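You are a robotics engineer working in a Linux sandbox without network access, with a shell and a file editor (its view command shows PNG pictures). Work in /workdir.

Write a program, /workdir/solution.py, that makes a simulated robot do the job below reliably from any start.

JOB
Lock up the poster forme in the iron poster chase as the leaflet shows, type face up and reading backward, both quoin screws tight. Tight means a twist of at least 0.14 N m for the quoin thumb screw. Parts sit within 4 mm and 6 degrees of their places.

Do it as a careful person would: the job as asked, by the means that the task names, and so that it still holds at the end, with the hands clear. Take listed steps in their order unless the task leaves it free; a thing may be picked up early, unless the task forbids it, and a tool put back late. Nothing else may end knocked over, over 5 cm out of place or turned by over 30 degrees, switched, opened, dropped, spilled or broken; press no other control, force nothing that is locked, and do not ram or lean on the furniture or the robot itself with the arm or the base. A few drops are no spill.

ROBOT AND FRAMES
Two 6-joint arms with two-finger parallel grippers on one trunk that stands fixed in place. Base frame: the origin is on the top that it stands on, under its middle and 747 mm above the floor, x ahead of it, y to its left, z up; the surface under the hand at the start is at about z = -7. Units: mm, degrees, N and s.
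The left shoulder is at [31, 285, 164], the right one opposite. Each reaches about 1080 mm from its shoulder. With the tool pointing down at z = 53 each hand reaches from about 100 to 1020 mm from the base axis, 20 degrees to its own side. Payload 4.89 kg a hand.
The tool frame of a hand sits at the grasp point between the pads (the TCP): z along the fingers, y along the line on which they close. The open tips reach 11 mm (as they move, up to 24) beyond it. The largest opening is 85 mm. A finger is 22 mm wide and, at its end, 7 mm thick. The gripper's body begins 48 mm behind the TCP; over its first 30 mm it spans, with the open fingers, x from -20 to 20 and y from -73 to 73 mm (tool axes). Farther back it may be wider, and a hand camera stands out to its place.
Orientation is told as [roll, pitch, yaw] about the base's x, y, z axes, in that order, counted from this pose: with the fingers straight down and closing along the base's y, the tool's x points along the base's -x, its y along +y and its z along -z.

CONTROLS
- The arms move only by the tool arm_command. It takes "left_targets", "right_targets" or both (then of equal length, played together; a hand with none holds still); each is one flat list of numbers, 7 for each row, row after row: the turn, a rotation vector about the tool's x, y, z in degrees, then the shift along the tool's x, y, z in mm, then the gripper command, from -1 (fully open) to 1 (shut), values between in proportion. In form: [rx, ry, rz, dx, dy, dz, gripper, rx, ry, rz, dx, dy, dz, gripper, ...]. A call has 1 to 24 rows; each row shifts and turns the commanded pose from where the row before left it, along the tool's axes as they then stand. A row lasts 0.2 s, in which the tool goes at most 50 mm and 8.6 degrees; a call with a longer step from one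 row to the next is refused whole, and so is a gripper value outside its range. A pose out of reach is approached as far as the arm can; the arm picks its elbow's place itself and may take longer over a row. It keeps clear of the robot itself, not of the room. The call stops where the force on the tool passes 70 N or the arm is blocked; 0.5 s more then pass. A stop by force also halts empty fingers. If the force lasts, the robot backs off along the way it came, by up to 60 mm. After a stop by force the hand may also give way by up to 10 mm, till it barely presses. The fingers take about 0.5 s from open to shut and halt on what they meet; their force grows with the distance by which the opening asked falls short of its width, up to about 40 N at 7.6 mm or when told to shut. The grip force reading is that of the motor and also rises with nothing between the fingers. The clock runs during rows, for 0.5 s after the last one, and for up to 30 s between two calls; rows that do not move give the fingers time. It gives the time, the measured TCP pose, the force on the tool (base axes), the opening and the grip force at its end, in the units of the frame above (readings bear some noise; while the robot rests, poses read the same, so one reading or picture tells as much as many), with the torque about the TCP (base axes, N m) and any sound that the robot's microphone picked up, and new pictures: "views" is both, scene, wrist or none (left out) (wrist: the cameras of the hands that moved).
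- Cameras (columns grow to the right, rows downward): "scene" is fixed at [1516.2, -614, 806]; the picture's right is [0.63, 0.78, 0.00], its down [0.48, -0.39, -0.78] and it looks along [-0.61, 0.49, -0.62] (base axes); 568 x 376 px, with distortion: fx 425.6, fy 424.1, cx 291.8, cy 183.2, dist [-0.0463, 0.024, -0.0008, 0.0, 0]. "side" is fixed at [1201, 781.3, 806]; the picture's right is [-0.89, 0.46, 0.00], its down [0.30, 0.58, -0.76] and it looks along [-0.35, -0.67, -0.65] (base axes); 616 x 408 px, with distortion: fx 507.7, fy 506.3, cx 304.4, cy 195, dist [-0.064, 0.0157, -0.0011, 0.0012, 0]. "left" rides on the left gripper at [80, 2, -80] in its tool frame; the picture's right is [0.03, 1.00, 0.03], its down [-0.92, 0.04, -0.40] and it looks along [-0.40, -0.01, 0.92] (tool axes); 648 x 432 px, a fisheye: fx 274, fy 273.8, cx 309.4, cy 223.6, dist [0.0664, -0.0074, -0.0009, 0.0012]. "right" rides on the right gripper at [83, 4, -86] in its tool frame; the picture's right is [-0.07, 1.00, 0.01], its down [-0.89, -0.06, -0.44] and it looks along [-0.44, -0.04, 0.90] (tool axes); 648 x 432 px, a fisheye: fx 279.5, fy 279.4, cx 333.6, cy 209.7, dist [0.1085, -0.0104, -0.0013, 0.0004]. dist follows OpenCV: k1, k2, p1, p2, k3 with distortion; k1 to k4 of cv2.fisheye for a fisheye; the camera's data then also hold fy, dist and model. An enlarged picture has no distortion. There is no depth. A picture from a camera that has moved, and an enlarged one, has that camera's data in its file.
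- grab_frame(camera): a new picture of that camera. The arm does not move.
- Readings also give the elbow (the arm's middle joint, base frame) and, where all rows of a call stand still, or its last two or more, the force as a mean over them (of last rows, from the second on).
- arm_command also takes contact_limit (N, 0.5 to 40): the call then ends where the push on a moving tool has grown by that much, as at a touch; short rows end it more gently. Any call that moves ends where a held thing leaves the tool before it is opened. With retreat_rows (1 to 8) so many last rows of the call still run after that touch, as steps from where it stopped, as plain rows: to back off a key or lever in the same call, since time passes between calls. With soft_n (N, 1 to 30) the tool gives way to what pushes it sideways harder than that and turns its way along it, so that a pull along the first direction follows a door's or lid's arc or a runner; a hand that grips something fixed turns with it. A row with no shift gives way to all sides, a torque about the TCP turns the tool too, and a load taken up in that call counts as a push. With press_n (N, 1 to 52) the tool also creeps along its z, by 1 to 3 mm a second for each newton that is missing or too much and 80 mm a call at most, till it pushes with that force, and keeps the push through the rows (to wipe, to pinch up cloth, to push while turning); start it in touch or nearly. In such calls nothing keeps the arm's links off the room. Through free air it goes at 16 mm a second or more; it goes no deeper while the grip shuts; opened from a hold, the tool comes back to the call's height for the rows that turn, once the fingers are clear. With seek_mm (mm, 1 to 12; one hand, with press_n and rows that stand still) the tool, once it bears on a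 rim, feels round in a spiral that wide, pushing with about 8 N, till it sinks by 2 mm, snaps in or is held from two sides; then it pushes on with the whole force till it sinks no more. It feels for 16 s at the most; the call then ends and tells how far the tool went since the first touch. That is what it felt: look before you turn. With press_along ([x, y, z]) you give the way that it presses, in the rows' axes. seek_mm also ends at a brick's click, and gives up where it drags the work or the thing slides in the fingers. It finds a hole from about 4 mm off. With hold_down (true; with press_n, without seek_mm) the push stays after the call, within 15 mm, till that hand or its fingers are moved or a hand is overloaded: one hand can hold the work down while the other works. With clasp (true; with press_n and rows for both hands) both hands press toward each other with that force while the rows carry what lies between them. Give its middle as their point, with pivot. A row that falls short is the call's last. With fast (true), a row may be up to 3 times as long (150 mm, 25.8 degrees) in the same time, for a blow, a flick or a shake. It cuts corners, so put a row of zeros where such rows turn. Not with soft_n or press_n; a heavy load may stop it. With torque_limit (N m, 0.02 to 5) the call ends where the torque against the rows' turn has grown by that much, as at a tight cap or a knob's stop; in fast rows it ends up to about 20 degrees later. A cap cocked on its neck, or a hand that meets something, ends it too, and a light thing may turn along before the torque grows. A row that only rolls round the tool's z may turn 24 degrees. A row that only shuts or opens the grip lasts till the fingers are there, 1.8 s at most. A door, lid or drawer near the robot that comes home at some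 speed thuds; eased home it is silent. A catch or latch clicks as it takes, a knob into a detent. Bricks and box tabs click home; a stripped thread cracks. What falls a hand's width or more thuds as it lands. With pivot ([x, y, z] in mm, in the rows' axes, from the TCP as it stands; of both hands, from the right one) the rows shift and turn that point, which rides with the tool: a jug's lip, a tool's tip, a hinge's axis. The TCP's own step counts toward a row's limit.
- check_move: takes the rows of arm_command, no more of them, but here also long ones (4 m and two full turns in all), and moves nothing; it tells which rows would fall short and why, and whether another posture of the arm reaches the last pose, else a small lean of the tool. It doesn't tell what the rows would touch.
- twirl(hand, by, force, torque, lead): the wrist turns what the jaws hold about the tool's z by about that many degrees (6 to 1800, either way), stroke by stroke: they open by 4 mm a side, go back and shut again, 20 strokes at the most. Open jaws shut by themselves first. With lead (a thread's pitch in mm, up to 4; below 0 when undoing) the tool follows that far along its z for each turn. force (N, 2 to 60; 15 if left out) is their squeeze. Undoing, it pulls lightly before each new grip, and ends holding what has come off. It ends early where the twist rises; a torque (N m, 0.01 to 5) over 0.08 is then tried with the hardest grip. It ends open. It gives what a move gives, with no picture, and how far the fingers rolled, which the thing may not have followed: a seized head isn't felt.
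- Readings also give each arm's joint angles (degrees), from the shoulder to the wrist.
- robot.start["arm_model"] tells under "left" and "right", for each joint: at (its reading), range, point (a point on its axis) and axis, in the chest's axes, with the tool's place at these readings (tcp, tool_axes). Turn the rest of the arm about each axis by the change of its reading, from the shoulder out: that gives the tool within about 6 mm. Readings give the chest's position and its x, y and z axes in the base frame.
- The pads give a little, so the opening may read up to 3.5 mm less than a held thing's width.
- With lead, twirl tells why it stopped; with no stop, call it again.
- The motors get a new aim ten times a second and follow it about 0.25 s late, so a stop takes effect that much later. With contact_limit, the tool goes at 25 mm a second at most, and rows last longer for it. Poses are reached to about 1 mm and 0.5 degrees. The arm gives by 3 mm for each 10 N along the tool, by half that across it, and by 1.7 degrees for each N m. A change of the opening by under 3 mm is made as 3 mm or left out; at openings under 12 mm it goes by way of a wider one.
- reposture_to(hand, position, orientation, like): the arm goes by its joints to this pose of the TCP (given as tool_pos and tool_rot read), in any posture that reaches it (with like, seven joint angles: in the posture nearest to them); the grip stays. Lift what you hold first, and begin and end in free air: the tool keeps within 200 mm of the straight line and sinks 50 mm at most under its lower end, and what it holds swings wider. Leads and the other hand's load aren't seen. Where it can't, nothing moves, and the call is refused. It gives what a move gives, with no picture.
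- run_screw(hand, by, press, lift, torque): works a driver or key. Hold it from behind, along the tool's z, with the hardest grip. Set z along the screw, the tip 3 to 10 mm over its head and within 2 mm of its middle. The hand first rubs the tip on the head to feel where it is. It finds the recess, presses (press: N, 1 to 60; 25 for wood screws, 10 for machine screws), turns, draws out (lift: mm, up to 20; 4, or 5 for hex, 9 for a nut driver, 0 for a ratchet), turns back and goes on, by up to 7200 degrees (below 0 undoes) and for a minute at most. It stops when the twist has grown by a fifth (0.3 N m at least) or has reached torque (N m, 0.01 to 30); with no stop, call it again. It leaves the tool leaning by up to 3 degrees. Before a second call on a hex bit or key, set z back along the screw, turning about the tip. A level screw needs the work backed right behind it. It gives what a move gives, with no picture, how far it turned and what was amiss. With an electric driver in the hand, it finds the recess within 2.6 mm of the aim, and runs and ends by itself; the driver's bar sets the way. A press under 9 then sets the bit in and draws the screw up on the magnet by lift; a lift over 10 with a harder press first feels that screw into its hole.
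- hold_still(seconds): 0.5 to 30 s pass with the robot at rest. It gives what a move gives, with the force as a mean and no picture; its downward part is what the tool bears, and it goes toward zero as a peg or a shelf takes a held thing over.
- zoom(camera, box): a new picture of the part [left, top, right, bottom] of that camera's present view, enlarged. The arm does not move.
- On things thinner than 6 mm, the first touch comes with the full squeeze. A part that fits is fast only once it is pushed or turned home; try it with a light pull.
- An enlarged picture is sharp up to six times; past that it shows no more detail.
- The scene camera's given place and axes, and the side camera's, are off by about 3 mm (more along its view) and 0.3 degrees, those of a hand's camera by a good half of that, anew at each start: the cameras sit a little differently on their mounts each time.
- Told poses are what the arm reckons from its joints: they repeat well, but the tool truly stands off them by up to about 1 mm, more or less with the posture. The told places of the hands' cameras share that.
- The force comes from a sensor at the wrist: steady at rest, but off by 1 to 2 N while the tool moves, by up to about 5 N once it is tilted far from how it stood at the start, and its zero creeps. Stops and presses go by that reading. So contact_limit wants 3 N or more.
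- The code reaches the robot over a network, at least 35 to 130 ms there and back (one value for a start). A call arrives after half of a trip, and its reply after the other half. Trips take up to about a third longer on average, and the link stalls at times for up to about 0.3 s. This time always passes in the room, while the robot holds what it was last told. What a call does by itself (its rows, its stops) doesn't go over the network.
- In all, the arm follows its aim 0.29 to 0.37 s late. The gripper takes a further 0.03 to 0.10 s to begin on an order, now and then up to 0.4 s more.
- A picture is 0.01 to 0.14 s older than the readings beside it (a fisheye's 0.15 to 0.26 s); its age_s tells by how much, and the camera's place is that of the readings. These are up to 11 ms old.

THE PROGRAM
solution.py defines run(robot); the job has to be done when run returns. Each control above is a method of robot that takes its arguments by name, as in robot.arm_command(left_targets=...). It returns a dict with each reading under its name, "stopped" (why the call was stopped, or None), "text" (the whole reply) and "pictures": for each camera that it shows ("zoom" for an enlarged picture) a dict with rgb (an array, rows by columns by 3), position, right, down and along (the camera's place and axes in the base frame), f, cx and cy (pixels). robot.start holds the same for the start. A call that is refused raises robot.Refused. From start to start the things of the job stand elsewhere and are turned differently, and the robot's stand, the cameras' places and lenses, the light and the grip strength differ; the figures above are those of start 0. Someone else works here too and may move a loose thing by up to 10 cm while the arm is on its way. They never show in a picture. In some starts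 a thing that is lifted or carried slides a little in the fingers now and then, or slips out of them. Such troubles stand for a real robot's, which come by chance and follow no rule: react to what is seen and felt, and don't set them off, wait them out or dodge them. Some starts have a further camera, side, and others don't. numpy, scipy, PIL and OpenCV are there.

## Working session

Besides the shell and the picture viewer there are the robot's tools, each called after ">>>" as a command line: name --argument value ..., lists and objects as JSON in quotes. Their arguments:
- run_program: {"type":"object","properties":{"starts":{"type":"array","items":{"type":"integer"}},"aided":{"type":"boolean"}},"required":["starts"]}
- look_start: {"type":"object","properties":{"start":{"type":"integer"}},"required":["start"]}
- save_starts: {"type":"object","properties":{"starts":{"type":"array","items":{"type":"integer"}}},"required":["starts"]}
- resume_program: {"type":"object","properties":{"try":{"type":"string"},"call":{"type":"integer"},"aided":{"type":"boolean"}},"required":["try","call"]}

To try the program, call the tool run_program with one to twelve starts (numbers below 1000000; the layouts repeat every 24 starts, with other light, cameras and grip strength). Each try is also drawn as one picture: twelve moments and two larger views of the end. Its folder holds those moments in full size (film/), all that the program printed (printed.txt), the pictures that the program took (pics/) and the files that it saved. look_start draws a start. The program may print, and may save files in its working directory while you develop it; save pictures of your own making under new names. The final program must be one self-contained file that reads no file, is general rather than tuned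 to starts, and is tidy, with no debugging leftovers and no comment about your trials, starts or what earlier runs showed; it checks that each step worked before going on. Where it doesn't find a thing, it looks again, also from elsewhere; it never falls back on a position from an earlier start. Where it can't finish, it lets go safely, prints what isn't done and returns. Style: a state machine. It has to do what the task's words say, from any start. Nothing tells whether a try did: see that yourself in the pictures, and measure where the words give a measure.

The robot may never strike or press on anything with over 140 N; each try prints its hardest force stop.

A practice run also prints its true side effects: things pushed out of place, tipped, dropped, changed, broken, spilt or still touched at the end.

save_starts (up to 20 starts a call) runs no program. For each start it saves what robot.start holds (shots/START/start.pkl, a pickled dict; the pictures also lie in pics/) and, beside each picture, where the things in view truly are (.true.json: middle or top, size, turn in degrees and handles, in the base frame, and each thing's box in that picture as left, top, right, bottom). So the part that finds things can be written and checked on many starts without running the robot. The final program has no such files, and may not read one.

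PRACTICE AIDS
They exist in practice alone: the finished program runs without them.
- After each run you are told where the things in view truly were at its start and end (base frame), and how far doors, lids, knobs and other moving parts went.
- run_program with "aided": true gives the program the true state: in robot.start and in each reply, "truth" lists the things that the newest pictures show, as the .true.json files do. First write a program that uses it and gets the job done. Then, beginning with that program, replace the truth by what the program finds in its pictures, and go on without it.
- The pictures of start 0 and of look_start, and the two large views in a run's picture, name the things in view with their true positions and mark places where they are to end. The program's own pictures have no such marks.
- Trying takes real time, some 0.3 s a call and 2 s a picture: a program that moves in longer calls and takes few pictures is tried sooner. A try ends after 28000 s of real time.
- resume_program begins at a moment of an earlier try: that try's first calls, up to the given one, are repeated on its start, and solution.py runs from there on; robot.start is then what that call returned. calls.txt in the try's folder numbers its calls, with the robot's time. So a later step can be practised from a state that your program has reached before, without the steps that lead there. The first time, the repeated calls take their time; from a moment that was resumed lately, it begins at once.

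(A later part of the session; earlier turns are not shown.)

```bash
cd /workdir && cat src/45_arm.py src/48_bench.py src/50_rig.py
```

```text
# ----------------------------------------------------------------------------
# One arm of the robot
# ----------------------------------------------------------------------------
class Setback(Exception):
    """A step did not work."""


class Arm:
    def __init__(self, robot, name, readings):
        self.robot, self.name, self.readings = robot, name, readings
        self.linkage = Linkage(1 if name == "left" else -1)
        self.asked = WIDE
        self.parked = PARKED
        self.held, self.hold, self.gripped = None, None, 0.0
        self.correction, self.offset = np.eye(4), np.zeros(3)
        self.lens = View(robot.start["pictures"][name])
        self.mount = inverse(self.pose) @ self.lens.told

    def read(self, what):
        return np.array(self.readings[f"{self.name}_{what}"], float)

    @property
    def pose(self):
        roll, pitch, yaw = self.read("tool_rot")
        return flat(*(self.read("tool_pos") - self.offset), yaw) @ turn(Y * pitch) @ turn(X * roll) @ DOWN

    @property
    def posture(self):
        return self.linkage.postures(self.pose)[0]

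    @property
    def opening(self):
        return float(self.read("opening"))

    @property
    def force(self):
        return self.read("contact_force")

    @property
    def load(self):
        return self.held.boxes(self.hold) if self.held else []

    def balls(self, posture):
        upper, lower = self.linkage.body(posture[None])
        hand = placed_balls(self.linkage.poses(posture), hand_balls(WIDE))
        return np.hstack([upper[:, ::2], lower[:, ::2], hand])[0]

    def call(self, control, **arguments):
        try:
            reply = getattr(self.robot, control)(**arguments)
        except self.robot.Refused as refusal:
            raise Setback(f"{control} was refused: {refusal}") from None
        self.readings.update(reply)
        return reply

    def play(self, poses, **options):
        """Send the tool through the poses, one for each row. Returns why it was stopped, if it was."""
        rows = [[*turn_between(one, other), *(inverse(one) @ other)[:3, 3], 1 - 2 * self.asked / WIDE]
                for one, other in zip([self.pose, *poses], poses)]
        for index in range(0, len(rows), 24):
            targets = {f"{self.name}_targets": np.ravel(rows[index:index + 24]).tolist()}
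            stopped = self.call("arm_command", **targets, **options)["stopped"]
            if self.held and self.opening < self.gripped - 3.5:
                part, self.held = self.held, None
                part.pose = self.pose @ self.hold
                part.forget()
                raise Setback(f"the {part.name} has slipped out of the jaws")
            if stopped:
                return stopped
        return None

    def straight(self, goal, stride=12.0, **options):
        start = self.pose
        way, spin = goal[:3, 3] - start[:3, 3], turn_between(start, goal)
        count = int(max(norm(way) / stride, norm(spin) / min(stride, 7))) + 1
        shares = np.arange(1, count + 1) / count
        return self.play([shift(share * way) @ start @ turn(share * spin) for share in shares], **options)

    def slide(self, way, stride=12.0, **options):
        return self.straight(shift(way) @ self.pose, stride, **options)

    def feel(self, way, force=3.0, stride=2.5):
        """Move gently; tells whether the tool met something."""
        return bool(self.slide(way, stride, contact_limit=force))

    def feel_to(self, goal, force=3.0, stride=2.5):
        """Move gently to where a pose is; tells whether the tool was held up on the way."""
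        self.feel((goal - self.pose)[:3, 3], force, stride)
        return norm((goal - self.pose)[:3, 3]) > 3

    def settle(self, goal, tolerance=0.4):
        for _ in range(3):
            if norm(goal[:3, 3] - self.pose[:3, 3]) < tolerance and norm(turn_between(self.pose, goal)) < 0.4:
                break
            if self.straight(goal):
                raise Setback(f"the {self.name} hand was held up")

    def travel(self, postures):
        poses = self.linkage.poses(postures)
        costs = [max(norm(other[:3, 3] - one[:3, 3]) / 42, norm(turn_between(one, other)) / 7.5, 1e-6)
                 for one, other in zip(poses, poses[1:])]
        progress = np.cumsum([0, *costs])
        pace = np.cumsum([0.5, *np.ones(int(progress[-1])), 0.5])
        rows = np.column_stack([np.interp(pace / pace[-1] * progress[-1], progress, column) for column in postures.T])
        return self.play(self.linkage.poses(rows))

    def grip(self, opening):
        self.asked = float(np.clip(opening, 0, WIDE))
        self.play([self.pose] * 2)

    def view(self, picture):
        view = View(picture, self.screens())
        view.arm, view.tool = self, shift(self.offset) @ self.pose
        self.correct(view)
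        return view

    def correct(self, view):
        view.pose = shift(-self.offset) @ view.tool @ self.correction @ inverse(view.tool) @ view.told

    def screens(self):
        """The parts of the gripper that stand in its camera's view."""
        opening = max(self.opening, 0)
        links = [Box.between([-21, side * (opening / 2 - 1), tip_reach(opening) - 34], [21, side * 78, -110])
                 for side in (-1, 1)]
        boxes = [*(box.grown(1.5) for box in fingers(opening)), *links, Box.between([-36, -50, -48], [36, 50, -150])]
        return [box.at(self.pose) for box in boxes]


# ----------------------------------------------------------------------------
# What is known of the things on the bench
# ----------------------------------------------------------------------------
FORME = [["beech stick"], "TNIRP", ["rule"], "ELAS", ["beech stick"], ["quoin"]]
PLAY = 0.1


class Bench:
    def __init__(self):
        self.chase, self.scale = np.eye(4), 1.0
        self.cards, self.parts = [], []
        self.extent = np.empty((0, 2))
        self.step = 0  # the index of the first part that is not in its place

    @property
    def top(self):
        return self.chase[2, 3] - self.scale * PLATE_THICKNESS

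    @property
    def plate(self):
        """The room over the chase's plate."""
        return Box.standing(*self.scale * PLATE, -PLATE_THICKNESS, 60).at(self.chase)

    def lay_out(self):
        """List the parts in the leaflet's order, each with its place in the chase."""
        self.parts = []
        (left, head), rows = self.scale * INSIDE / 2 * [-1, 1], []

        def add(kind, x, y, z=0.0, yaw=0.0):
            self.parts.append(Part(kind, SHAPES[kind].scaled(self.scale), place=self.chase @ flat(x, y, z, yaw)))

        for row in FORME:
            right = left
            for kind in row:
                width, depth, _ = self.scale * SHAPES[kind].size + PLAY
                rows.append((kind, right + width / 2, head - depth / 2))
                right += width
            head -= depth
        right = left + self.scale * SHAPES["rule"].size[0] + 4 * PLAY
        stick, quoin = (self.scale * SHAPES[kind].size[1] for kind in ("side stick", "quoin"))
        bosses = [(rows[-1][1] + 1.2, (head + depth - self.scale * INSIDE[1] / 2) / 2), ((right + stick - left) / 2, 0)]
        for entry in rows[:-1]:
            add(*entry)
        add("side stick", right + stick / 2, 0, yaw=90)
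        add("quoin", *bosses[0])
        add("quoin", *bosses[1], yaw=90)
        for boss in bosses:
            add("screw", *boss, self.scale * BOSS_TOP)
        self.parts.append(Part("block", SHAPES["block"]))

    @property
    def steps(self):
        return [part for part in self.parts if part.place is not None]

    def locks(self):
        """For the foot and the side: the stick, the quoin behind it and the quoin's screw."""
        return [self.steps[-6::2], self.steps[-5::2]]

    def screens(self):
        return [one.solids[0] for one in self.cards]

    def tall(self):
        """The cards and their struts; the leaflet, which leans away from the chase, needs more room above it."""
        boxes = []
        for face, _, *struts in (one.solids for one in self.cards):
            extra = 13.5 * Z * (face.pose[:3, 2] @ self.chase[:3, 1] > 0)
            boxes += [Box(face.pose @ shift(extra), face.half + extra), *struts]
        return boxes

    def fixtures(self):
        """The chase, the cards' feet, and the space behind the cards, where other work lies."""
        behind = Box.between([-450, 335, -20], [450, 650, 150])
        return [*(box.at(self.chase) for box in (*CHASE.scaled(self.scale).solids, behind)),
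                *(one.solids[1] for one in self.cards)]

    def note_extent(self):
        """The bench's top reaches at least as far as things have been seen to lie on it."""
        boxes = [CHASE.solids[-1].at(self.chase), *(one.solids[1] for one in self.cards)]
        corners = [box.points(1e4)[:, :2] for box in (*boxes, *(part.hull for part in self.lying()))]
        self.extent = cv2.convexHull(np.float32(np.vstack([self.extent, *corners])))[:, 0]

    def supports(self, points):
        """Which points are known to lie over the bench."""
        inward = unit(np.roll(self.extent, -1, 0) - self.extent)[:, ::-1] * [-1, 1]
        return (points[..., :2] @ inward.T - (self.extent * inward).sum(1) > -15).all(-1)

    def in_chase(self, points):
        return (np.abs(carry(inverse(self.chase), points)[..., :2]) < self.scale * INSIDE / 2).all(-1)

    def ground(self, points):
        """The height of the bench, the chase's bed or the type that is set, under each point."""
        heights = np.where(self.in_chase(points), self.chase[2, 3], self.top)
        for part in self.lying(self.parts[self.step:]):
            if part.kind in (*GLYPHS, "rule"):
                over = part.hull.grown(1e3 * Z).distance(points) < 2
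                heights = np.where(over, part.pose[2, 3] + part.shape.size[2], heights)
        return heights

    def settled(self, part, pose):
        """The pose in which a part comes to lie when it is let go."""
        part = Part(part.kind, part.shape, pose)
        stand = pose @ inverse(part.rest)
        return flat(*part.middle[:2], self.ground(part.middle), heading(stand[:, 0])) @ part.rest

    def neighbours(self, part):
        return [box.grown(-0.7) for box in self.low([part]) if box.distance(part.middle) < 110]

    def shows(self, view, part, share=0.3):
        """Whether enough of a part's top is in sight."""
        return view.sees(carry(part.pose @ inverse(part.rest), part.shape.at(part.rest).upper_half().points)).mean() > share

    def confirm(self, views, part, play):
        """Refine a part's pose by the views, or forget it if they don't bear it out."""
        rest, near = part.rest, self.neighbours(part)
        score, pose = weigh(views, part, rest, part.pose @ inverse(rest), play, near)
        dump('see',views[-1],part,part.pose,[(b.pose,b.half) for b in near])#D
        if part.kind in ("N", "S") and not self.in_chase(part.middle):
            rival, spun = weigh(views, part, rest, pose @ inverse(rest) @ turn(Z * 180), 1, near)
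            part.lead += score - rival
            print('  lead',f([score,rival,part.lead],2))#D
            if part.lead < 0:
                score, pose, part.lead = rival, spun, -part.lead
        print('  see',part.kind,f(score,2),'moved',f((pose-part.pose)[:2,3]),f(turn_between(part.pose,pose)[2]),'at',f(carry(inverse(part.place),pose[:3,3])[:2]) if part.place is not None else '')#D
        if score > BELIEVABLE - 0.1:
            part.pose = pose
        else:
            part.forget()
        return part.pose is not None

    def take_stock(self, view, spot, held):
        """Check the parts that a view shows round a spot, and look there for those that are lost."""
        for part in self.lying(held):
            if not self.in_chase(part.middle) and norm(part.middle - spot) < 170 and self.shows(view, part, 0.9):
                self.confirm([view], part, 5)
        chart = Chart([view], spot - 230, spot + 230, 1.5)
        identify(chart, self.parts, self.top, self.low(held), FACES)
        bed = self.chase[2, 3]
        taken = [box for box in self.low(held) if box.pose[2, 3] > bed]
        identify(chart, self.parts, bed, taken, FACES, self.in_chase(chart.points(bed)))

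    def lying(self, without=()):
        return [part for part in self.parts if part.pose is not None and part not in without]

    def loose(self, without=()):
        """The parts of the forme that have not been brought to their places yet."""
        done = [part for part in self.parts[:self.step + 1] if part.near_place(20, 6)]
        return [part for part in self.lying([*without, *done]) if part.place is not None]

    def low(self, without=()):
        return [*self.fixtures(), *(box for part in self.lying(without) for box in part.boxes())]


# ----------------------------------------------------------------------------
# Both arms and the cameras at the bench: getting about and taking pictures
# ----------------------------------------------------------------------------
def ball_points(centre, radius):
    return centre + radius * np.array([toward(yaw) for yaw in range(0, 360, 30)])


def surroundings(part, pose):
    """What a close picture of a part takes in; a screw's is wider, so that its knurls don't show."""
    box = part.shape.hull.at(pose)
    return np.vstack([box.grown(12).points(1e3), ball_points(box.pose[:3, 3], 130 if part.kind == "screw" else 70)])


class Rig:
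    def __init__(self, robot, bench):
        self.robot, self.bench = robot, bench
        readings = dict(robot.start)
        self.arms = [Arm(robot, name, readings) for name in ("right", "left")]
        pictures = robot.start["pictures"]
        self.fixed = {name: View(pictures[name]) for name in ("scene", "side") if name in pictures}

    def other(self, arm):
        return self.arms[arm is self.arms[0]]

    def space(self, arm, without=()):
        """The room that this arm has while the other one is parked."""
        other = self.other(arm)
        return Space(arm.linkage, [TRUNK, *self.bench.tall()], self.bench.low([arm.held, *without]), self.bench.top,
                     other.balls(other.parked))

    def go(self, arm, pose, opening=None):
        """Take the hand through free air to a pose; the other arm makes way first."""
        arm.asked = arm.asked if opening is None else opening
        other = self.other(arm)
        if norm((other.posture - other.parked) * EFFORT) > 30:
            space = self.space(other)
            space.other = arm.balls(arm.posture)
            self.drive(other, other.parked, space)
        self.drive(arm, arm.linkage.postures(pose)[0], self.space(arm))

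    def drive(self, arm, posture, space):
        route = space.route(arm.posture, posture, max(arm.opening, arm.asked), arm.load)
        if route is None:
            raise Setback(f"the {arm.name} arm has no free way")
        stopped = arm.travel(route)
        if stopped:
            raise Setback(f"the {arm.name} arm was stopped: {stopped}")

    def viewpoints(self, arm, centre, distance, without=()):
        """Poses from which the hand's camera sees a point, and how good each is (lower is better)."""
        out = unit((centre - arm.linkage.shoulder) * [1, 1, 0])
        sight = arm.mount[:3, 3] + distance * unit(Z - 0.2 * X)
        choices = lattice([0, 8, 16, 24, 32, 40, -12, -24, -36], range(0, 360, 15)).reshape(-1, 2)
        poses = np.array([shift(centre) @ turn(np.cross(out, Z) * tilt) @ turn(Z * yaw) @ DOWN @ shift(-sight)
                          for tilt, yaw in choices])
        space, postures, opening = self.space(arm, without), arm.linkage.postures(poses), max(arm.opening, 0)
        free = space.arm_room(postures, opening) > 12
        free[free] = space.tip_room(poses[free], [*fingers(opening), *arm.load]) > 10
        eyes = (poses @ arm.mount)[:, :3, 3]
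        for box in space.tall:
            free &= ~box.grown(12).hides(centre + 15 * Z, eyes) | (box.distance(centre + 15 * Z) < 22)
        slant = np.degrees(np.arccos(unit(eyes - centre)[:, 2]))
        costs = np.abs(choices[:, 0]) / 2 + slant + norm((postures - arm.posture) * EFFORT) / 40
        return poses[free], costs[free]

    def zoom(self, camera, whole, points):
        """An enlarged picture of those of the points that lie in the camera's whole view."""
        pixels = whole.project(np.reshape(points, (-1, 3)))
        middle = np.clip((pixels.min(0) + pixels.max(0)) / 2, 25, whole.size - 25)
        half = np.maximum(np.ptp(pixels, axis=0) / 2, 24)
        box = [*np.maximum(middle - half, 0), *np.minimum(middle + half, whole.size - 1)]
        return self.arms[0].call("zoom", camera=camera, box=[int(side) for side in box])["pictures"]["zoom"]

    def look(self, arm, points, at_load=False):
        """An enlarged picture of the points from where the hand is."""
        arm.play([arm.pose])
        arm.lens.pose = arm.pose @ arm.mount
        view = arm.view(self.zoom(arm.name, arm.lens, points))
        view.screens += [*self.bench.screens(), *(box.grown(2).at(arm.pose) for box in arm.load if not at_load)]
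        return view

    def look_around(self, arm):
        """The whole view of a hand's camera."""
        arm.play([arm.pose])
        view = arm.view(arm.call("grab_frame", camera=arm.name)["pictures"][arm.name])
        view.screens += self.bench.screens()
        return view

    def look_from_afar(self, camera, points):
        screens = [*self.bench.screens(), *(box for arm in self.arms for box in arm.screens())]
        return View(self.zoom(camera, self.fixed[camera], points), screens)

    def visit(self, centre, radius, distance, arms=None, shun=()):
        """Take a hand over a point for a picture, away from the eyes of the views to shun; None if it can't be."""
        offers = []
        for arm in arms or self.arms:
            for stretch in (1, 1.25, 1.6, 2.1, 2.8, 0.8):
                for pose, cost in zip(*self.viewpoints(arm, centre, stretch * distance)):
                    likeness = sum(max(0, 110 - norm((pose @ arm.mount)[:3, 3] - view.eye)) for view in shun)
                    offers.append((cost + 45 * abs(np.log(stretch)) + likeness, arm, pose))
        if not offers:
            return None
        _, arm, pose = min(offers, key=lambda offer: offer[0])
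        self.go(arm, pose)
        return self.look(arm, ball_points(centre, radius))
```

```bash
cd /workdir && cat probes/full.py probes/common.py build.py && python build.py probes/full.py && python -c "import solution" && wc solution.py
```

```text
def main(robot):
    job=Job(robot)
    if 'STATE' in globals(): restore(job,pickle.loads(STATE)); job.run(State.CHOOSE)
    else: job.run()
import pickle,time
def pack(v): return dict(picture={**v.picture,'rgb':cv2.imencode('.png',v.picture['rgb'])[1]},tool=v.tool,pose=v.pose,screens=[(b.pose,b.half) for b in v.screens])
def f(x,n=1): return ' '.join(f'{v:.{n}f}' for v in np.ravel(x))
def snapshot(job):
    b=job.bench
    return dict(chase=b.chase,scale=b.scale,cards=[([(x.pose,x.half) for x in c.solids],c.edges) for c in b.cards],parts=[(p.kind,p.pose) for p in b.parts],arms=[(a.correction,a.offset) for a in job.rig.arms],home=[p.home for p in b.parts],extent=b.extent,places=[p.place for p in b.parts],seen=[p.last_seen for p in b.parts])
def restore(job,d):
    b=job.bench; b.chase,b.scale=d['chase'],d['scale']; b.cards=[Shape([Box(*x) for x in s],e) for s,e in d['cards']]
    b.cards=b.cards[:2]; b.lay_out()
    for p,(k,q) in zip(b.parts,d['parts']): p.pose=q
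    b.extent=d.get('extent',b.extent); b.note_extent()
    for p,h,q,s in zip(b.parts,d.get('home',[]),d.get('places',[]),d.get('seen',[])): p.home,p.place,p.last_seen=h,q,s
    for a,(c,o) in zip(job.rig.arms,d['arms']): a.correction,a.offset=c,o
import builtins,traceback
_log=open('log.txt','w') if __name__!='solution' else None
def print(*a): builtins.print(*a,file=_log,flush=True)
say=builtins.print
def run(robot):
    try: main(robot)
    except Exception as e:
        print(traceback.format_exc()); say('EXC',repr(e)[:150])
if 'STATE' in globals():
    _init=Job.__init__
    def _resumed(self,robot):
        pics={}
        for c in ('scene','left','right'): pics.update(robot.grab_frame(camera=c)['pictures'])
        robot.start={**robot.hold_still(seconds=0.5),'pictures':pics}; _init(self,robot); _n[0]=CALL+4
    Job.__init__=_resumed
_S={}; _n=[0]
def note(job,state):
    if job.bench.parts: _S[_n[0]]=snapshot(job); pickle.dump(_S,open('S.pkl','wb'))
    if state.name not in('CHOOSE','DELIVER','FETCH'): print(f'[{_n[0]}]',state.name,job.part and job.part.kind,'t',job.rig.arms[0].readings['t'])
_call=Arm.call
def _counted(self,control,**a):
    _n[0]+=1; r=_call(self,control,**a)
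    x=' '.join(l for l in r['text'].split('\n') if not l.startswith(('left_','right_','chest','t:','left j','right j','hardest','stops so')))
    if 'leant' in x or r['stopped'] and 'contact' not in r['stopped'] and 'as was asked' not in r['stopped']: print('  !!',_n[0],x[:200])
    if control not in('zoom','grab_frame'): builtins.print(_n[0],self.name,control,f(self.pose[:3,3]),'P',f(self.posture,0),'F',f(self.force),'o',self.opening,x,file=_log2,flush=True)
    return r
_log2=open('calls2.txt','w') if _log else None
def dump(tag,view,part,*rest):
    with open('dump.pkl','ab') as o: pickle.dump((tag,_n[0],{**pack(view),'picture':{**view.picture,'rgb':cv2.imencode('.jpg',view.picture['rgb'],[1,97,cv2.IMWRITE_JPEG_SAMPLING_FACTOR,cv2.IMWRITE_JPEG_SAMPLING_FACTOR_444])[1]}},part.kind,*rest),o)
Arm.call=_counted
import glob,sys,pickle,base64
def source(extra=None,state=None):
    s=''.join(open(f).read() for f in sorted(glob.glob('/workdir/src/*.py')))
    if extra=='final': return ''.join(l for l in s.splitlines(True) if not l.rstrip().endswith('#D'))
    if state:
        f,*n=state.split(':'); d=pickle.load(open(f,'rb')); d=d[int(n[0])] if n else d
        s+='\nCALL=%s'%(n[-1] if n else 0)+'\nSTATE=%r\n'%pickle.dumps({k:v for k,v in d.items() if k not in('wide','overview')})
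    return s+('\n'+open('/workdir/probes/common.py').read()+open(extra).read() if extra else '')
if __name__=='__main__': open('/workdir/solution.py','w').write(source(*sys.argv[1:]))
  2322  13734 116707 solution.py
```

```bash
cd /workdir && cat src/60_grasps.py src/65_raking.py
```

```text
# ----------------------------------------------------------------------------
# Choosing grasps, and where to put a part down to take it anew
# ----------------------------------------------------------------------------
HOVER, PAD_DEPTH, FINGER_GAP, SHALLOW = 40.0, 9.0, 16.0, 6.5


@dataclass(eq=False)
class Grasp:
    """The tool's pose in a part's frame when the jaws are shut on it."""
    pose: np.ndarray
    width: float
    cost: float
    lean: tuple = (0, 0, 0)

    @property
    def squared(self):
        """The grasp once the jaws have turned the part square to them."""
        pads = shift(Z * (tip_reach(self.width) - PAD_DEPTH))
        return Grasp(self.pose @ pads @ turn(self.lean) @ inverse(pads), self.width, self.cost)


def bite(width, tip, tilt=0.0, flip=0.0):
    """The tool over the origin, closing along y, with its lowest corner at the height `tip`."""
    angle = np.radians(abs(tilt))
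    height = tip + PAD_DEPTH * np.cos(angle) + FINGER_WIDTH / 2 * np.sin(angle)
    return shift(Z * height) @ turn(Y * tilt) @ turn(Z * flip) @ DOWN @ shift(Z * (PAD_DEPTH - tip_reach(width)))


def head_grasps(part, yaws, tilts):
    """Grasps across a screw's head; the tilts count from its axis."""
    width, middle = part.shape.size[0], part.shape.solids[0].pose[:3, 3]
    jaws = DOWN @ shift(Z * (3.5 - tip_reach(width)))
    return [Grasp(flat(*middle, yaw) @ turn(Y * tilt) @ turn(Z * flip) @ jaws, width, abs(tilt))
            for yaw, tilt, flip in itertools.product(yaws, tilts, (0, 180))]


def carrying_grasps(part, rest):
    """The ways to take a part squarely when it lies on one of its faces."""
    if part.kind == "screw":
        grasps = head_grasps(part, range(0, 180, 15), range(-180, 180, 10))
        return [Grasp(grasp.pose, grasp.width, 100 * (1 + (rest @ grasp.pose)[2, 2])) for grasp in grasps
                if abs((rest @ grasp.pose)[2, 1]) < 0.05 and (rest @ grasp.pose)[2, 2] < -0.5]
    box, grasps = part.shape.solids[0], []
    size, middle = np.abs(rest[:3, :3] @ (2 * box.half)), carry(rest, box.pose[:3, 3])
    tips = [2.5, 6.0]
    for yaw in (0, 90):
        length, width = size[1::-1] if yaw == 90 else size[:2]
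        endwise = abs(toward(yaw + 90) @ rest[:3, 2]) > 0.5
        if width > 60:
            continue
        offsets = np.linspace(-1, 1, 7) * (length / 2 - 10) if length > 60 else [0] if length < 28 else [0, -8, 8]
        for offset, tilt, flip, tip in itertools.product(offsets, range(-55, 56, 11), (0, 180), tips):
            if not (endwise and part.kind == "quoin" and abs(offset) < 25):
                pose = inverse(rest) @ flat(*middle[:2], 0, yaw) @ shift(X * offset) @ bite(width, tip, tilt, flip)
                grasps.append(Grasp(pose, width, abs(tilt) / 2 + abs(offset) + 8 * (tip - tips[0])))
    return grasps


def leaning_grasps(part, rest):
    """Grasps whose jaws come down a little askew, for a narrow part that no hand can take squarely."""
    grasps = []
    for grasp, angle in itertools.product(carrying_grasps(part, rest)[::2], (-12, -6, 6, 12)):
        if grasp.width < 22 and part.kind != "screw":
            tool, pads = rest @ grasp.pose, shift(Z * (tip_reach(grasp.width) - PAD_DEPTH))
            lean, rise = angle * np.cross(tool[:3, 1], Z) @ tool[:3, :3], np.radians(abs(angle)) * (grasp.width / 2 + 11)
            pose = inverse(rest) @ shift(Z * rise) @ tool @ pads @ turn(-lean) @ inverse(pads)
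            grasps.append(Grasp(pose, grasp.width, grasp.cost + 4 * abs(angle), lean))
    return grasps


@dataclass
class Setting:
    """How a part goes into the chase: the grasps that suit, and the poses at which it is let go."""
    grasps: list
    poses: list
    nudges: tuple = ((0, 0),)  # shifts to try in turn if it doesn't go down
    slid: bool = False
    drop: float = 0.0

    @staticmethod
    def of(part, bench):
        """Most parts are slid along their row in the jaws, a finger's room off, to be pushed across it later.

        The last two sticks have no such room and are let go just over it; a quoin is held by its boss.
        """
        (_, width, height), scale = 2 * part.shape.solids[0].half, bench.scale
        tilts, offsets, yaws, spins, tip = (0, -9, 9, -18, 18, -27, 27), (0, -12, 12), (0,), (0, 180), 2.5
        nudges, slid, drop, start = ((0, 0), (2.5, 0), (6, 0)), True, 0.0, [2.5, -FINGER_GAP, 0]
        if part.kind in GLYPHS:
            offsets, spins = (0, -5, 5), (0, 180) if part.kind == "I" else (0,)
        elif part.kind == "quoin":
            width, tip, slid, start = 2 * scale * BOSS_RADIUS, height + 1.2, False, 0 * X
            tilts, offsets, yaws = (0, -6, 6), (0,), (0, 90)
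            nudges = ((0, 0), (0, -0.9), (0, 0.9), (-1, 0), (1, 0))
        elif part.kind == "screw":
            grasps = head_grasps(part, range(0, 180, 30), (0, -15, 15, -30, 30, -45, 45, -55, 55))
            return Setting(grasps, [part.place @ turn(Z * spin) for spin in range(0, 360, 20)])
        elif part in map(first, bench.locks()):
            tip, slid = height - SHALLOW, False
            drop = scale * TYPE_HIGH + 1.2 - tip
            nudges, start = ((0, 0), (1, -2)), [1.0 * (part.kind == "beech stick"), -2.5, drop]
        grasps = [Grasp(turn(Z * yaw) @ shift(X * offset) @ bite(width, tip, tilt, flip), width,
                        abs(tilt) + abs(offset) + yaw / 6)
                  for yaw, offset, tilt, flip in itertools.product(yaws, offsets, tilts, (0, 180))]
        return Setting(grasps, [part.place @ flat(*start, spin) for spin in spins], nudges, slid, drop)


@dataclass
class Move:
    """One hand takes a part to a pose: its place, given a setting, or else a stage. With no goal it keeps it."""
    arm: Arm
    part: Part
    grasp: Grasp
    goal: np.ndarray
    cost: float = 0.0
    setting: Setting = None


class Planner:
    def __init__(self, rig):
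        self.rig, self.bench = rig, rig.bench
        self.reached = {}

    def in_reach(self, part, pose):
        """Whether a hand could take the part at this pose if no other part were in the way."""
        key = part.kind, pose.tobytes()
        if key not in self.reached:
            rest = Part(part.kind, part.shape, pose).rest
            grasps = carrying_grasps(part, rest) + leaning_grasps(part, rest)
            self.reached[key] = any(self.costs(arm, part, [pose], grasps, 8, 8, self.bench.parts).min() < np.inf
                                    for arm in self.rig.arms)
        return self.reached[key]

    def costs(self, arm, part, poses, grasps, spare=6.0, margin=6.0, without=()):
        """For each pose of the part and each grasp, how awkward it is; infinite where it can't be."""
        space, table = self.rig.space(arm, [part, *without]), np.full((len(poses), len(grasps)), np.inf)
        for width in {grasp.width for grasp in grasps}:
            which = [index for index, grasp in enumerate(grasps) if grasp.width == width]
            tools = (np.array(poses)[:, None] @ np.array([grasps[index].pose for index in which])).reshape(-1, 4, 4)
            postures, costs = arm.linkage.postures(tools), np.full(len(tools), np.inf)
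            room = space.arm_room(postures, width + 16)
            free = room > margin
            room[free] = np.minimum(room[free], space.arm_room(postures[free] + [0, 0, HOVER, 0, 0, 0], width + 35))
            free = room > margin
            if free.any():
                space.floor -= 10
                tips = space.tip_room(tools[free], [*fingers(width), *fingers(width + spare)])
                space.floor += 10
                lowest = tools[free, 2] @ np.insert(fingers(width)[0].points(1e3), 3, 1, 1).T
                tips[lowest.min(1) < space.floor + 1.5] = 0
                strain = 2 * np.maximum(18 - room[free], 0) + 3 * np.maximum(5 - tips, 0)
                costs[free] = np.where(tips > 0.2, strain + np.abs(postures[free, 5]) / 30, np.inf)
            table[:, which] = costs.reshape(len(poses), -1)
        return table + [grasp.cost for grasp in grasps]

    def holds(self, part, poses, grasps, spare=6.0, margin=6.0):
        """Each way to hold the part at one of the poses, as cost, arm, grasp and pose, the best first."""
        found = []
        for arm in self.rig.arms:
            table = self.costs(arm, part, poses, grasps, spare, margin)
            found += [(column.min(), arm, grasp, poses[column.argmin()])
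                      for grasp, column in zip(grasps, table.T) if column.min() < np.inf]
        return sorted(found, key=first)

    def first_holds(self, part):
        """A sample of the ways to take a part where it lies."""
        return thinned(self.holds(part, [part.pose], carrying_grasps(part, part.rest))
                       or self.holds(part, [part.pose], leaning_grasps(part, part.rest)), 30)

    def best_holds(self, part, poses, holds):
        """For each pose, the least cost among the holds, and which hold has it."""
        table = np.full((len(poses), len(holds)), np.inf)
        for arm in self.rig.arms:
            which = [index for index, hold in enumerate(holds) if hold[1] is arm]
            if which and len(poses):
                table[:, which] = self.costs(arm, part, poses, [holds[index][2].squared for index in which], 14, 10)
        table += [hold[0] for hold in holds]
        return table.min(1), table.argmin(1)

    def stages(self, part, rest, shun):
        """Free poses on the bench or in the chase for a part on one face, in batches, those on its way first."""
        bench = self.bench
        spots = carry(bench.chase, lattice(np.arange(-520, 521, 26), np.arange(-260, 201, 26), [0]).reshape(-1, 3))
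        spots[:, 2] = bench.ground(spots)
        yaws = heading(bench.chase[:, 0]) + np.arange(0, 360, 15)
        poses = flats(*spots.T, yaws[:, None]).reshape(-1, 4, 4) @ rest
        levels, hull = poses[:, 2, 3] - rest[2, 3], part.shape.hull
        cores = placed_balls(poses, np.insert(Box(hull.pose, hull.half * 0.6).points(25), 3, 0, 1))[..., :3]
        free = (bench.supports(cores) & (np.abs(bench.ground(cores) - levels[:, None]) < 1)).all(1)
        for level in set(np.rint(levels[free])):
            on_it = free & (np.rint(levels) == level)
            low = [box for box in bench.low([part]) if box.points(1e4)[:, 2].max() > level + 1.5]
            space = Space(None, [TRUNK, *BASES, *bench.tall(), *shun], low, level - 30, None)
            free[on_it] = space.tip_room(poses[on_it], [hull], 14) > 9
        poses = poses[free]
        detour = norm(poses[:, :3, 3] - part.middle) + 1.3 * norm(poses[:, :3, 3] - part.place[:3, 3])
        detour += 60 * np.random.default_rng().random(len(poses)) + 8 * levels[free]
        return np.array_split(poses[np.argsort(detour)], len(poses) // 200 + 1)

    def stage(self, part, rest, starts, onward=(), cost=0.0, shun=()):
        """The move that takes a part by one of the first holds to a stage where one of the onward ones suits."""
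        for batch in self.stages(part, rest, shun):
            there, which = self.best_holds(part, batch, starts)
            batch, there, which = (values[there < np.inf] for values in (batch, there, which))
            total = there + (self.best_holds(part, batch, onward)[0] if onward else 0)
            if (total < np.inf).any():
                _, arm, grasp, _ = starts[which[total.argmin()]]
                return Move(arm, part, grasp, batch[total.argmin()], cost + total.min())
        return None

    def move_toward(self, part, ends, setting=None):
        """The first move on a part's way into one of the holds; None if no hand can take it."""
        grasps = [grasp for grasp in dict.fromkeys(end[2] for end in ends) if abs((part.pose @ grasp.pose)[2, 1]) < 0.05]
        starts = {start[1:3]: start[0] for start in self.holds(part, [part.pose], grasps)}
        direct = [Move(arm, part, grasp, goal, cost + starts[arm, grasp], setting)
                  for cost, arm, grasp, goal in ends if (arm, grasp) in starts]
        if direct:
            return min(direct, key=lambda move: move.cost)
        starts = self.first_holds(part)
        if not starts:
            return None
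        upright, *others = part.rests()
        passing = sorted(((grasp.cost, arm, grasp, None) for grasp in carrying_grasps(part, upright)
                          for arm in {end[1] for end in ends}), key=first)
        plans = [(upright, thinned(ends, 12)), (upright, thinned(passing, 30)), *((rest, []) for rest in (upright, *others))]
        moves = (self.stage(part, rest, starts, onward, 300 * count) for count, (rest, onward) in enumerate(plans, 1))
        return next(filter(None, moves), None)

    def lay_down(self, arm):
        """A move that frees a hand of what it holds, or None."""
        part = arm.held
        held = [(0.0, arm, Grasp(inverse(arm.hold), arm.gripped, 0.0), None)]
        moves = (self.stage(part, rest, held, shun=shun) for rest in part.rests() for shun in ([self.bench.plate], []))
        return next(filter(None, moves), None)

    def clear_away(self, part, shun=()):
        """A move that takes a part to the open bench, off the boxes to shun; None if there is none."""
        holds = self.first_holds(part)
        return self.stage(part, part.rest, holds, shun=[self.bench.plate, *shun]) if holds else None

    def make_room(self, part):
        """A move that takes the nearest of the loose parts round this one away, or None."""
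        def distance(other):
            return part.hull.distance(other.hull.points(10)).min()

        others = [other for other in self.bench.loose([part]) if distance(other) < 110 and other.kind != "screw"]
        moves = (self.clear_away(other, [part.hull.grown(130)]) for other in sorted(others, key=distance))
        return next(filter(None, moves), None)

    def next_move(self, part):
        """The move that brings a part nearer to its place, or None if no hand can take it."""
        setting = Setting.of(part, self.bench)
        ends = self.holds(part, setting.poses, setting.grasps, 3.5)
        if not ends:
            raise Setback(f"no hand can get the {part.kind} to its place")
        return self.move_toward(part, ends, setting)

    def push(self, part, way):
        """The best way to push a part in the chase home: arm, first pose, opening and length of the stroke."""
        bench, offers = self.bench, []
        bed, wall, body = bench.chase[2, 3], bench.scale * LOW, part.shape.solids[0].at(part.pose)
        behind = body.pose[:3, 3] - way * ((body.points(1e3) - body.pose[:3, 3]) @ way).max()
        length = way @ (part.place[:3, 3] - behind) - np.abs(way @ part.place[:3, :3]) @ body.half + 2
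        styles = [(90, opening, tip, cost) for opening in (0, 32)
                  for tip, cost in ((2.5, 10), (wall - 3.2, 20), (wall + 1.2, 25)) if tip < 2 * body.half[2] - 2]
        styles += [(0, 50, 2.0, 0)] * (part.kind not in GLYPHS)
        for (yaw, opening, tip, cost), tilt, flip in itertools.product(styles, range(-24, 25, 8), (0, 180)):
            pose = flat(*behind[:2], bed, heading(way) + yaw) @ bite(opening, tip, tilt, flip)
            points = carry(pose, np.vstack([box.points(2) for box in fingers(opening)]))
            front = ((points[points[:, 2] < bed + part.shape.size[2]] - behind) @ way).max()
            poses = np.array([shift(way * (share * (length - 2) - front - 2)) @ pose for share in (0, 0.5, 1)])
            for arm in self.rig.arms:
                space = self.rig.space(arm, [part])
                room = space.arm_room(arm.linkage.postures([*poses, shift(Z * HOVER) @ poses[0]]), 60).min()
                tips = space.tip_room(poses, fingers(opening)).min() if room > 5 else 0
                if tips > 0.8:
                    strain = cost + opening / 20 + abs(tilt) + 2 * max(15 - room, 0)
                    strain += norm((arm.linkage.postures(pose)[0] - arm.posture) * EFFORT) / 50
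                    offers.append((strain, arm, poses[0], opening, length))
        if not offers:
            raise Setback(f"there is no room to push the {part.kind}")
        return min(offers, key=first)[1:]


def spread_out(total, count):
    """Indices of the first few entries of a ranked list, and of a sample of the rest."""
    return np.unique(np.minimum(np.arange(count) + np.linspace(0, 1, count) ** 3 * max(total - count, 0), total - 1)
                     .astype(int))


def thinned(holds, count):
    """A sample of each arm's ranked holds."""
    kept = []
    for arm in dict.fromkeys(hold[1] for hold in holds):
        own = [hold for hold in holds if hold[1] is arm]
        kept += [own[index] for index in spread_out(len(own), count)]
    return kept


# ----------------------------------------------------------------------------
# Bringing in parts that no hand can take: with the finger tips, or with a stick
# ----------------------------------------------------------------------------
RAKES = {"side stick": 0, "beech stick": 0, "rule": 45, "quoin": 55}
FINGER_BLADE = Box(shift(Z * (tip_reach(0) - 19)) @ turn(Y * -90), np.array([19, FINGER_THICKNESS, FINGER_WIDTH / 2]))
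RUN_UP, STRIDE, STRIDES, FRICTION_ANGLE = 7.0, 16.0, 9, 0.33


@dataclass
class Stroke:
    """The tool goes `way` from `start`, which should bring the part to `end`, nearer by `gain`."""
    arm: Arm
    part: Part
    start: np.ndarray
    way: np.ndarray
    end: np.ndarray
    gain: float


@dataclass
class Slabs:
    """Many rectangles seen from above, in complex numbers: their middles, directions and half diagonals."""
    middle: np.ndarray
    facing: np.ndarray
    half: np.ndarray

    def __getitem__(self, which):
        return Slabs(self.middle[which], self.facing[which], self.half[which])

    def nearest(self, point):
        local = (point - self.middle) / self.facing
        return self.middle + self.facing * (np.clip(local.real, -self.half.real, self.half.real)
                                            + 1j * np.clip(local.imag, -self.half.imag, self.half.imag))

    def extent(self, way):
        local = way / self.facing
        return np.abs(local.real) * self.half.real + np.abs(local.imag) * self.half.imag

    def overlaps(self, other):
        """The four normals that could part each pair, pointing away from the other, and the overlap along each."""
        normals = np.array([self.facing, 1j * self.facing, other.facing, 1j * other.facing])
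        apart = ((self.middle - other.middle) / normals).real
        return normals * np.copysign(1, apart), self.extent(normals) + other.extent(normals) - np.abs(apart)


def shove(slabs, blades):
    """Push each slab with its blade along the real axis; returns its shift and its turn after each stride."""
    slabs, blades, each = replace(slabs), replace(blades), np.arange(len(slabs.half))
    inertia, track = np.abs(slabs.half) ** 2 / 3, []
    for _ in range(8 * STRIDES + 1):
        track.append([slabs.middle, slabs.facing])
        blades.middle = blades.middle + STRIDE / 8
        normals, depths = slabs.overlaps(blades)
        side = depths.argmin(0)
        normal, depth = normals[side, each], np.maximum(depths.min(0), 0)
        corner = np.where(side < 2, blades.nearest(1e4 * normal), slabs.nearest(-1e4 * normal))
        swing = 1j * (slabs.nearest(blades.nearest(corner)) - slabs.middle)
        force = 1 - swing * swing.real / (inertia + np.abs(swing) ** 2)
        force = normal * np.exp(1j * np.clip(np.angle(force / normal), -FRICTION_ANGLE, FRICTION_ANGLE))
        spin = (force * swing.conj()).real / inertia
        amount = depth / ((force + swing * spin) / normal).real
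        slabs.middle, slabs.facing = slabs.middle + amount * force, slabs.facing * np.exp(1j * amount * spin)
    middles, facings = np.transpose(track[::8], (1, 2, 0))
    return middles - middles[:, :1], np.angle(facings / facings[:, :1], deg=True)


def rake_grasps(rake):
    """Pairs of like grasps, at one end of a long part and at the other."""
    length, width, _ = 2 * rake.shape.solids[0].half
    inset = 10 + RAKES[rake.kind] / 3
    return [[Grasp(turn(Z * end) @ shift(X * (inset - length / 2)) @ bite(width, 2.5, -tilt, flip), width, 0.0)
             for end in (0, 180)] for tilt in (10, 32, 52) for flip in (0, 180)]


def blade_of(rake, hold):
    """A held rake as a box in the tool's frame, with its x toward the free end."""
    box = rake.shape.solids[0].at(hold)
    return Box(box.pose @ turn(Z * 180 * (box.pose[:3, 0] @ box.pose[:3, 3] < 0)), box.half)


class Raking:
    def __init__(self, planner):
        self.planner, self.rig, self.bench = planner, planner.rig, planner.bench

    @cached_property
    def easy_spots(self):
        """Where on the open bench a hand can come straight down."""
        spots = lattice(np.arange(-600, 601, 15), np.arange(-330, 241, 15), [0]).reshape(-1, 3)
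        spots = np.insert(carry(self.bench.chase, spots)[:, :2], 2, self.bench.top, 1)
        spots = spots[np.min([box.distance(spots) for box in self.bench.fixtures()], 0) > 40]
        easy = np.zeros(len(spots), bool)
        for arm in self.rig.arms:
            space = self.rig.space(arm, self.bench.parts)
            postures = arm.linkage.postures(flats(*spots.T, 0) @ bite(30, 2.5)) * [1, 1, 1, 1, 1, 0]
            easy |= np.median([space.arm_room(postures + [0, 0, 0, 0, 0, roll]) for roll in (-90, 0, 90)], 0) > 14
        return cKDTree(spots[easy, :2])

    def remoteness(self, part, poses):
        ends = part.shape.hull.pose[:3, 3] + np.outer([0, -1, 1], X) * max(part.shape.size[0] / 2 - 25, 0)
        points = placed_balls(poses.reshape(-1, 4, 4), np.insert(ends, 3, 0, 1))[..., :2]
        distances = self.easy_spots.query(points)[0]
        return (0.6 * distances[:, 0] + 0.4 * distances.min(1)).reshape(poses.shape[:-2])

    def candidates(self, part, blade):
        """Strokes of a blade from all sides: the heading of each, its first tool pose, the part and the blade."""
        stand = part.pose @ inverse(part.rest)
        half = np.ptp(carry(part.rest, part.shape.points), axis=0)[:2] @ [0.5, 0.5j]
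        tools, soles = [], []
        for pitch in (0, 20, 34, 47, 60, 75, 90, 110):
            tool = turn(Y * pitch) @ shift(X * -blade.half[0]) @ inverse(blade.pose)
            tools.append(shift(Z * (4.5 - blade.at(tool).points(1e3)[:, 2].min())) @ tool)
            points = blade.at(tools[-1]).points(3)
            points = points[points[:, 2] < 17, :2]
            soles.append([(points.max(0) + sign * points.min(0)) @ [0.5, 0.5j] for sign in (1, -1)])
        yaws = np.arange(0, 360, 15)
        ahead = self.remoteness(part, np.array([shift(50 * toward(yaw)) @ part.pose for yaw in yaws]))
        yaws = yaws[ahead < self.remoteness(part, part.pose) + 8]
        sides = (0, 180, 90, -90, 72, -72, 108, -108)
        which, side, yaw, share = lattice(range(len(tools)), sides, yaws, range(-4, 5)).reshape(-1, 4).T
        (centre, sole), facing = np.array(soles)[which].T, np.exp(1j * np.radians(side))
        slabs = Slabs(0 * sole, np.exp(1j * np.radians(heading(stand[:, 0]) - yaw)), half + 0 * sole)
        tips = 0.22j * share * np.maximum(slabs.extent(1j), 36) - 260
        for _ in range(12):
            tips += np.maximum(-slabs.overlaps(Slabs(tips + facing * centre, facing, sole))[1].min(0) - RUN_UP, 0)
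        starts = flats(*part.middle[:2], self.bench.top, yaw) @ flats(tips.real, tips.imag, 0, side)
        found = yaw, starts @ np.array(tools)[which], slabs, Slabs(tips + facing * centre, facing, sole)
        return [values[tips.real < 60] for values in found]

    def outcomes(self, part, yaws, slabs, blades):
        """The part's pose after each stride of each stroke."""
        moved, turned = shove(slabs, blades)
        moved = moved * np.exp(1j * np.radians(yaws))[:, None]
        return shift(part.middle) @ flats(moved.real, moved.imag, 0, turned) @ shift(-part.middle) @ part.pose

    def stroke(self, arm, part, rake=None, hold=None, margin=8.0):
        """The stroke that helps a part most, with a rake held so or with the shut fingers; None if none does."""
        blade = blade_of(rake, hold) if rake else FINGER_BLADE
        opening, space = 2 * blade.half[1] * bool(rake), self.rig.space(arm, [part, rake])
        found = self.candidates(part, blade)
        free = space.arm_room(arm.linkage.postures(found[1]), opening) > margin
        if not free.any():
            return None
        yaws, starts, slabs, blades = (values[free] for values in found)
        ends = np.array([self.outcomes(part, yaws, slabs, replace(blades, middle=blades.middle + error))
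                         for error in (0, -2j, 2j)])
        lengths = STRIDE * np.arange(STRIDES + 1)
        gains = self.remoteness(part, part.pose) - self.remoteness(part, ends).max(0) - 0.05 * lengths
        outline, best = np.insert(part.shape.hull.points(12), 3, 0, 1), None
        beside = [box for box in (*BASES, *space.tall, *space.low) if box.distance(part.middle) < 260]
        for index in np.argsort(-gains.max(1))[spread_out(len(gains), 100)]:
            points = placed_balls(ends[0, index], outline)[..., :3]
            room = np.min([box.distance(points) for box in beside] + [20 + 0 * points[..., 0]], 0)
            worth = gains[index] + 5 * (room.mean(1) - room[0].mean())
            worth *= np.cumprod((room.min(1) > min(room[0].min() - 1, 5)) & self.bench.supports(points.mean(1)))
            if worth.max() > (best.gain if best else 6):
                tools = np.array([shift(Z * HOVER), *(shift(toward(yaws[index]) * s) for s in lengths)]) @ starts[index]
                free = space.arm_room(arm.linkage.postures(tools), opening) > margin
                free &= space.tip_room(tools, [*fingers(opening), *(rake.boxes(hold) if rake else [])]) > 3
                worth *= np.cumprod(free)[1:]
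                step = worth.argmax()
                if worth[step] > (best.gain if best else 6):
                    way = toward(yaws[index]) * lengths[step]
                    best = Stroke(arm, part, starts[index], way, ends[0, index, step], worth[step])
        return best

    def nudge(self, part):
        """A stroke of the shut fingers after which a hand should be able to take the part, or None."""
        strokes = filter(None, (self.stroke(arm, part) for arm in self.rig.arms))
        return next((stroke for stroke in strokes if self.planner.in_reach(part, stroke.end)), None)

    def next_move(self, part, margin):
        """The move that takes a rake for a part, or lays one ready; None if no rake will do."""
        rakes = [one for one in self.bench.loose([part]) if one.kind in RAKES and self.planner.in_reach(one, one.pose)]
        moves, uses = [], {}
        for rake in rakes:
            if rake.kind not in uses:
                uses[rake.kind] = []
                for arm, pair in itertools.product(self.rig.arms, rake_grasps(rake)):
                    stroke = self.stroke(arm, part, rake, inverse(pair[0].pose), margin)
                    if stroke:
                        cost = 12 * RAKES[rake.kind] - 2 * stroke.gain - 250 * self.planner.in_reach(part, stroke.end)
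                        uses[rake.kind] += [(cost + 3000 / stroke.gain, arm, grasp, None) for grasp in pair]
            if uses[rake.kind]:
                moves += filter(None, [self.planner.move_toward(rake, sorted(uses[rake.kind], key=first))])
        return min(moves, key=lambda move: move.cost, default=None)
```

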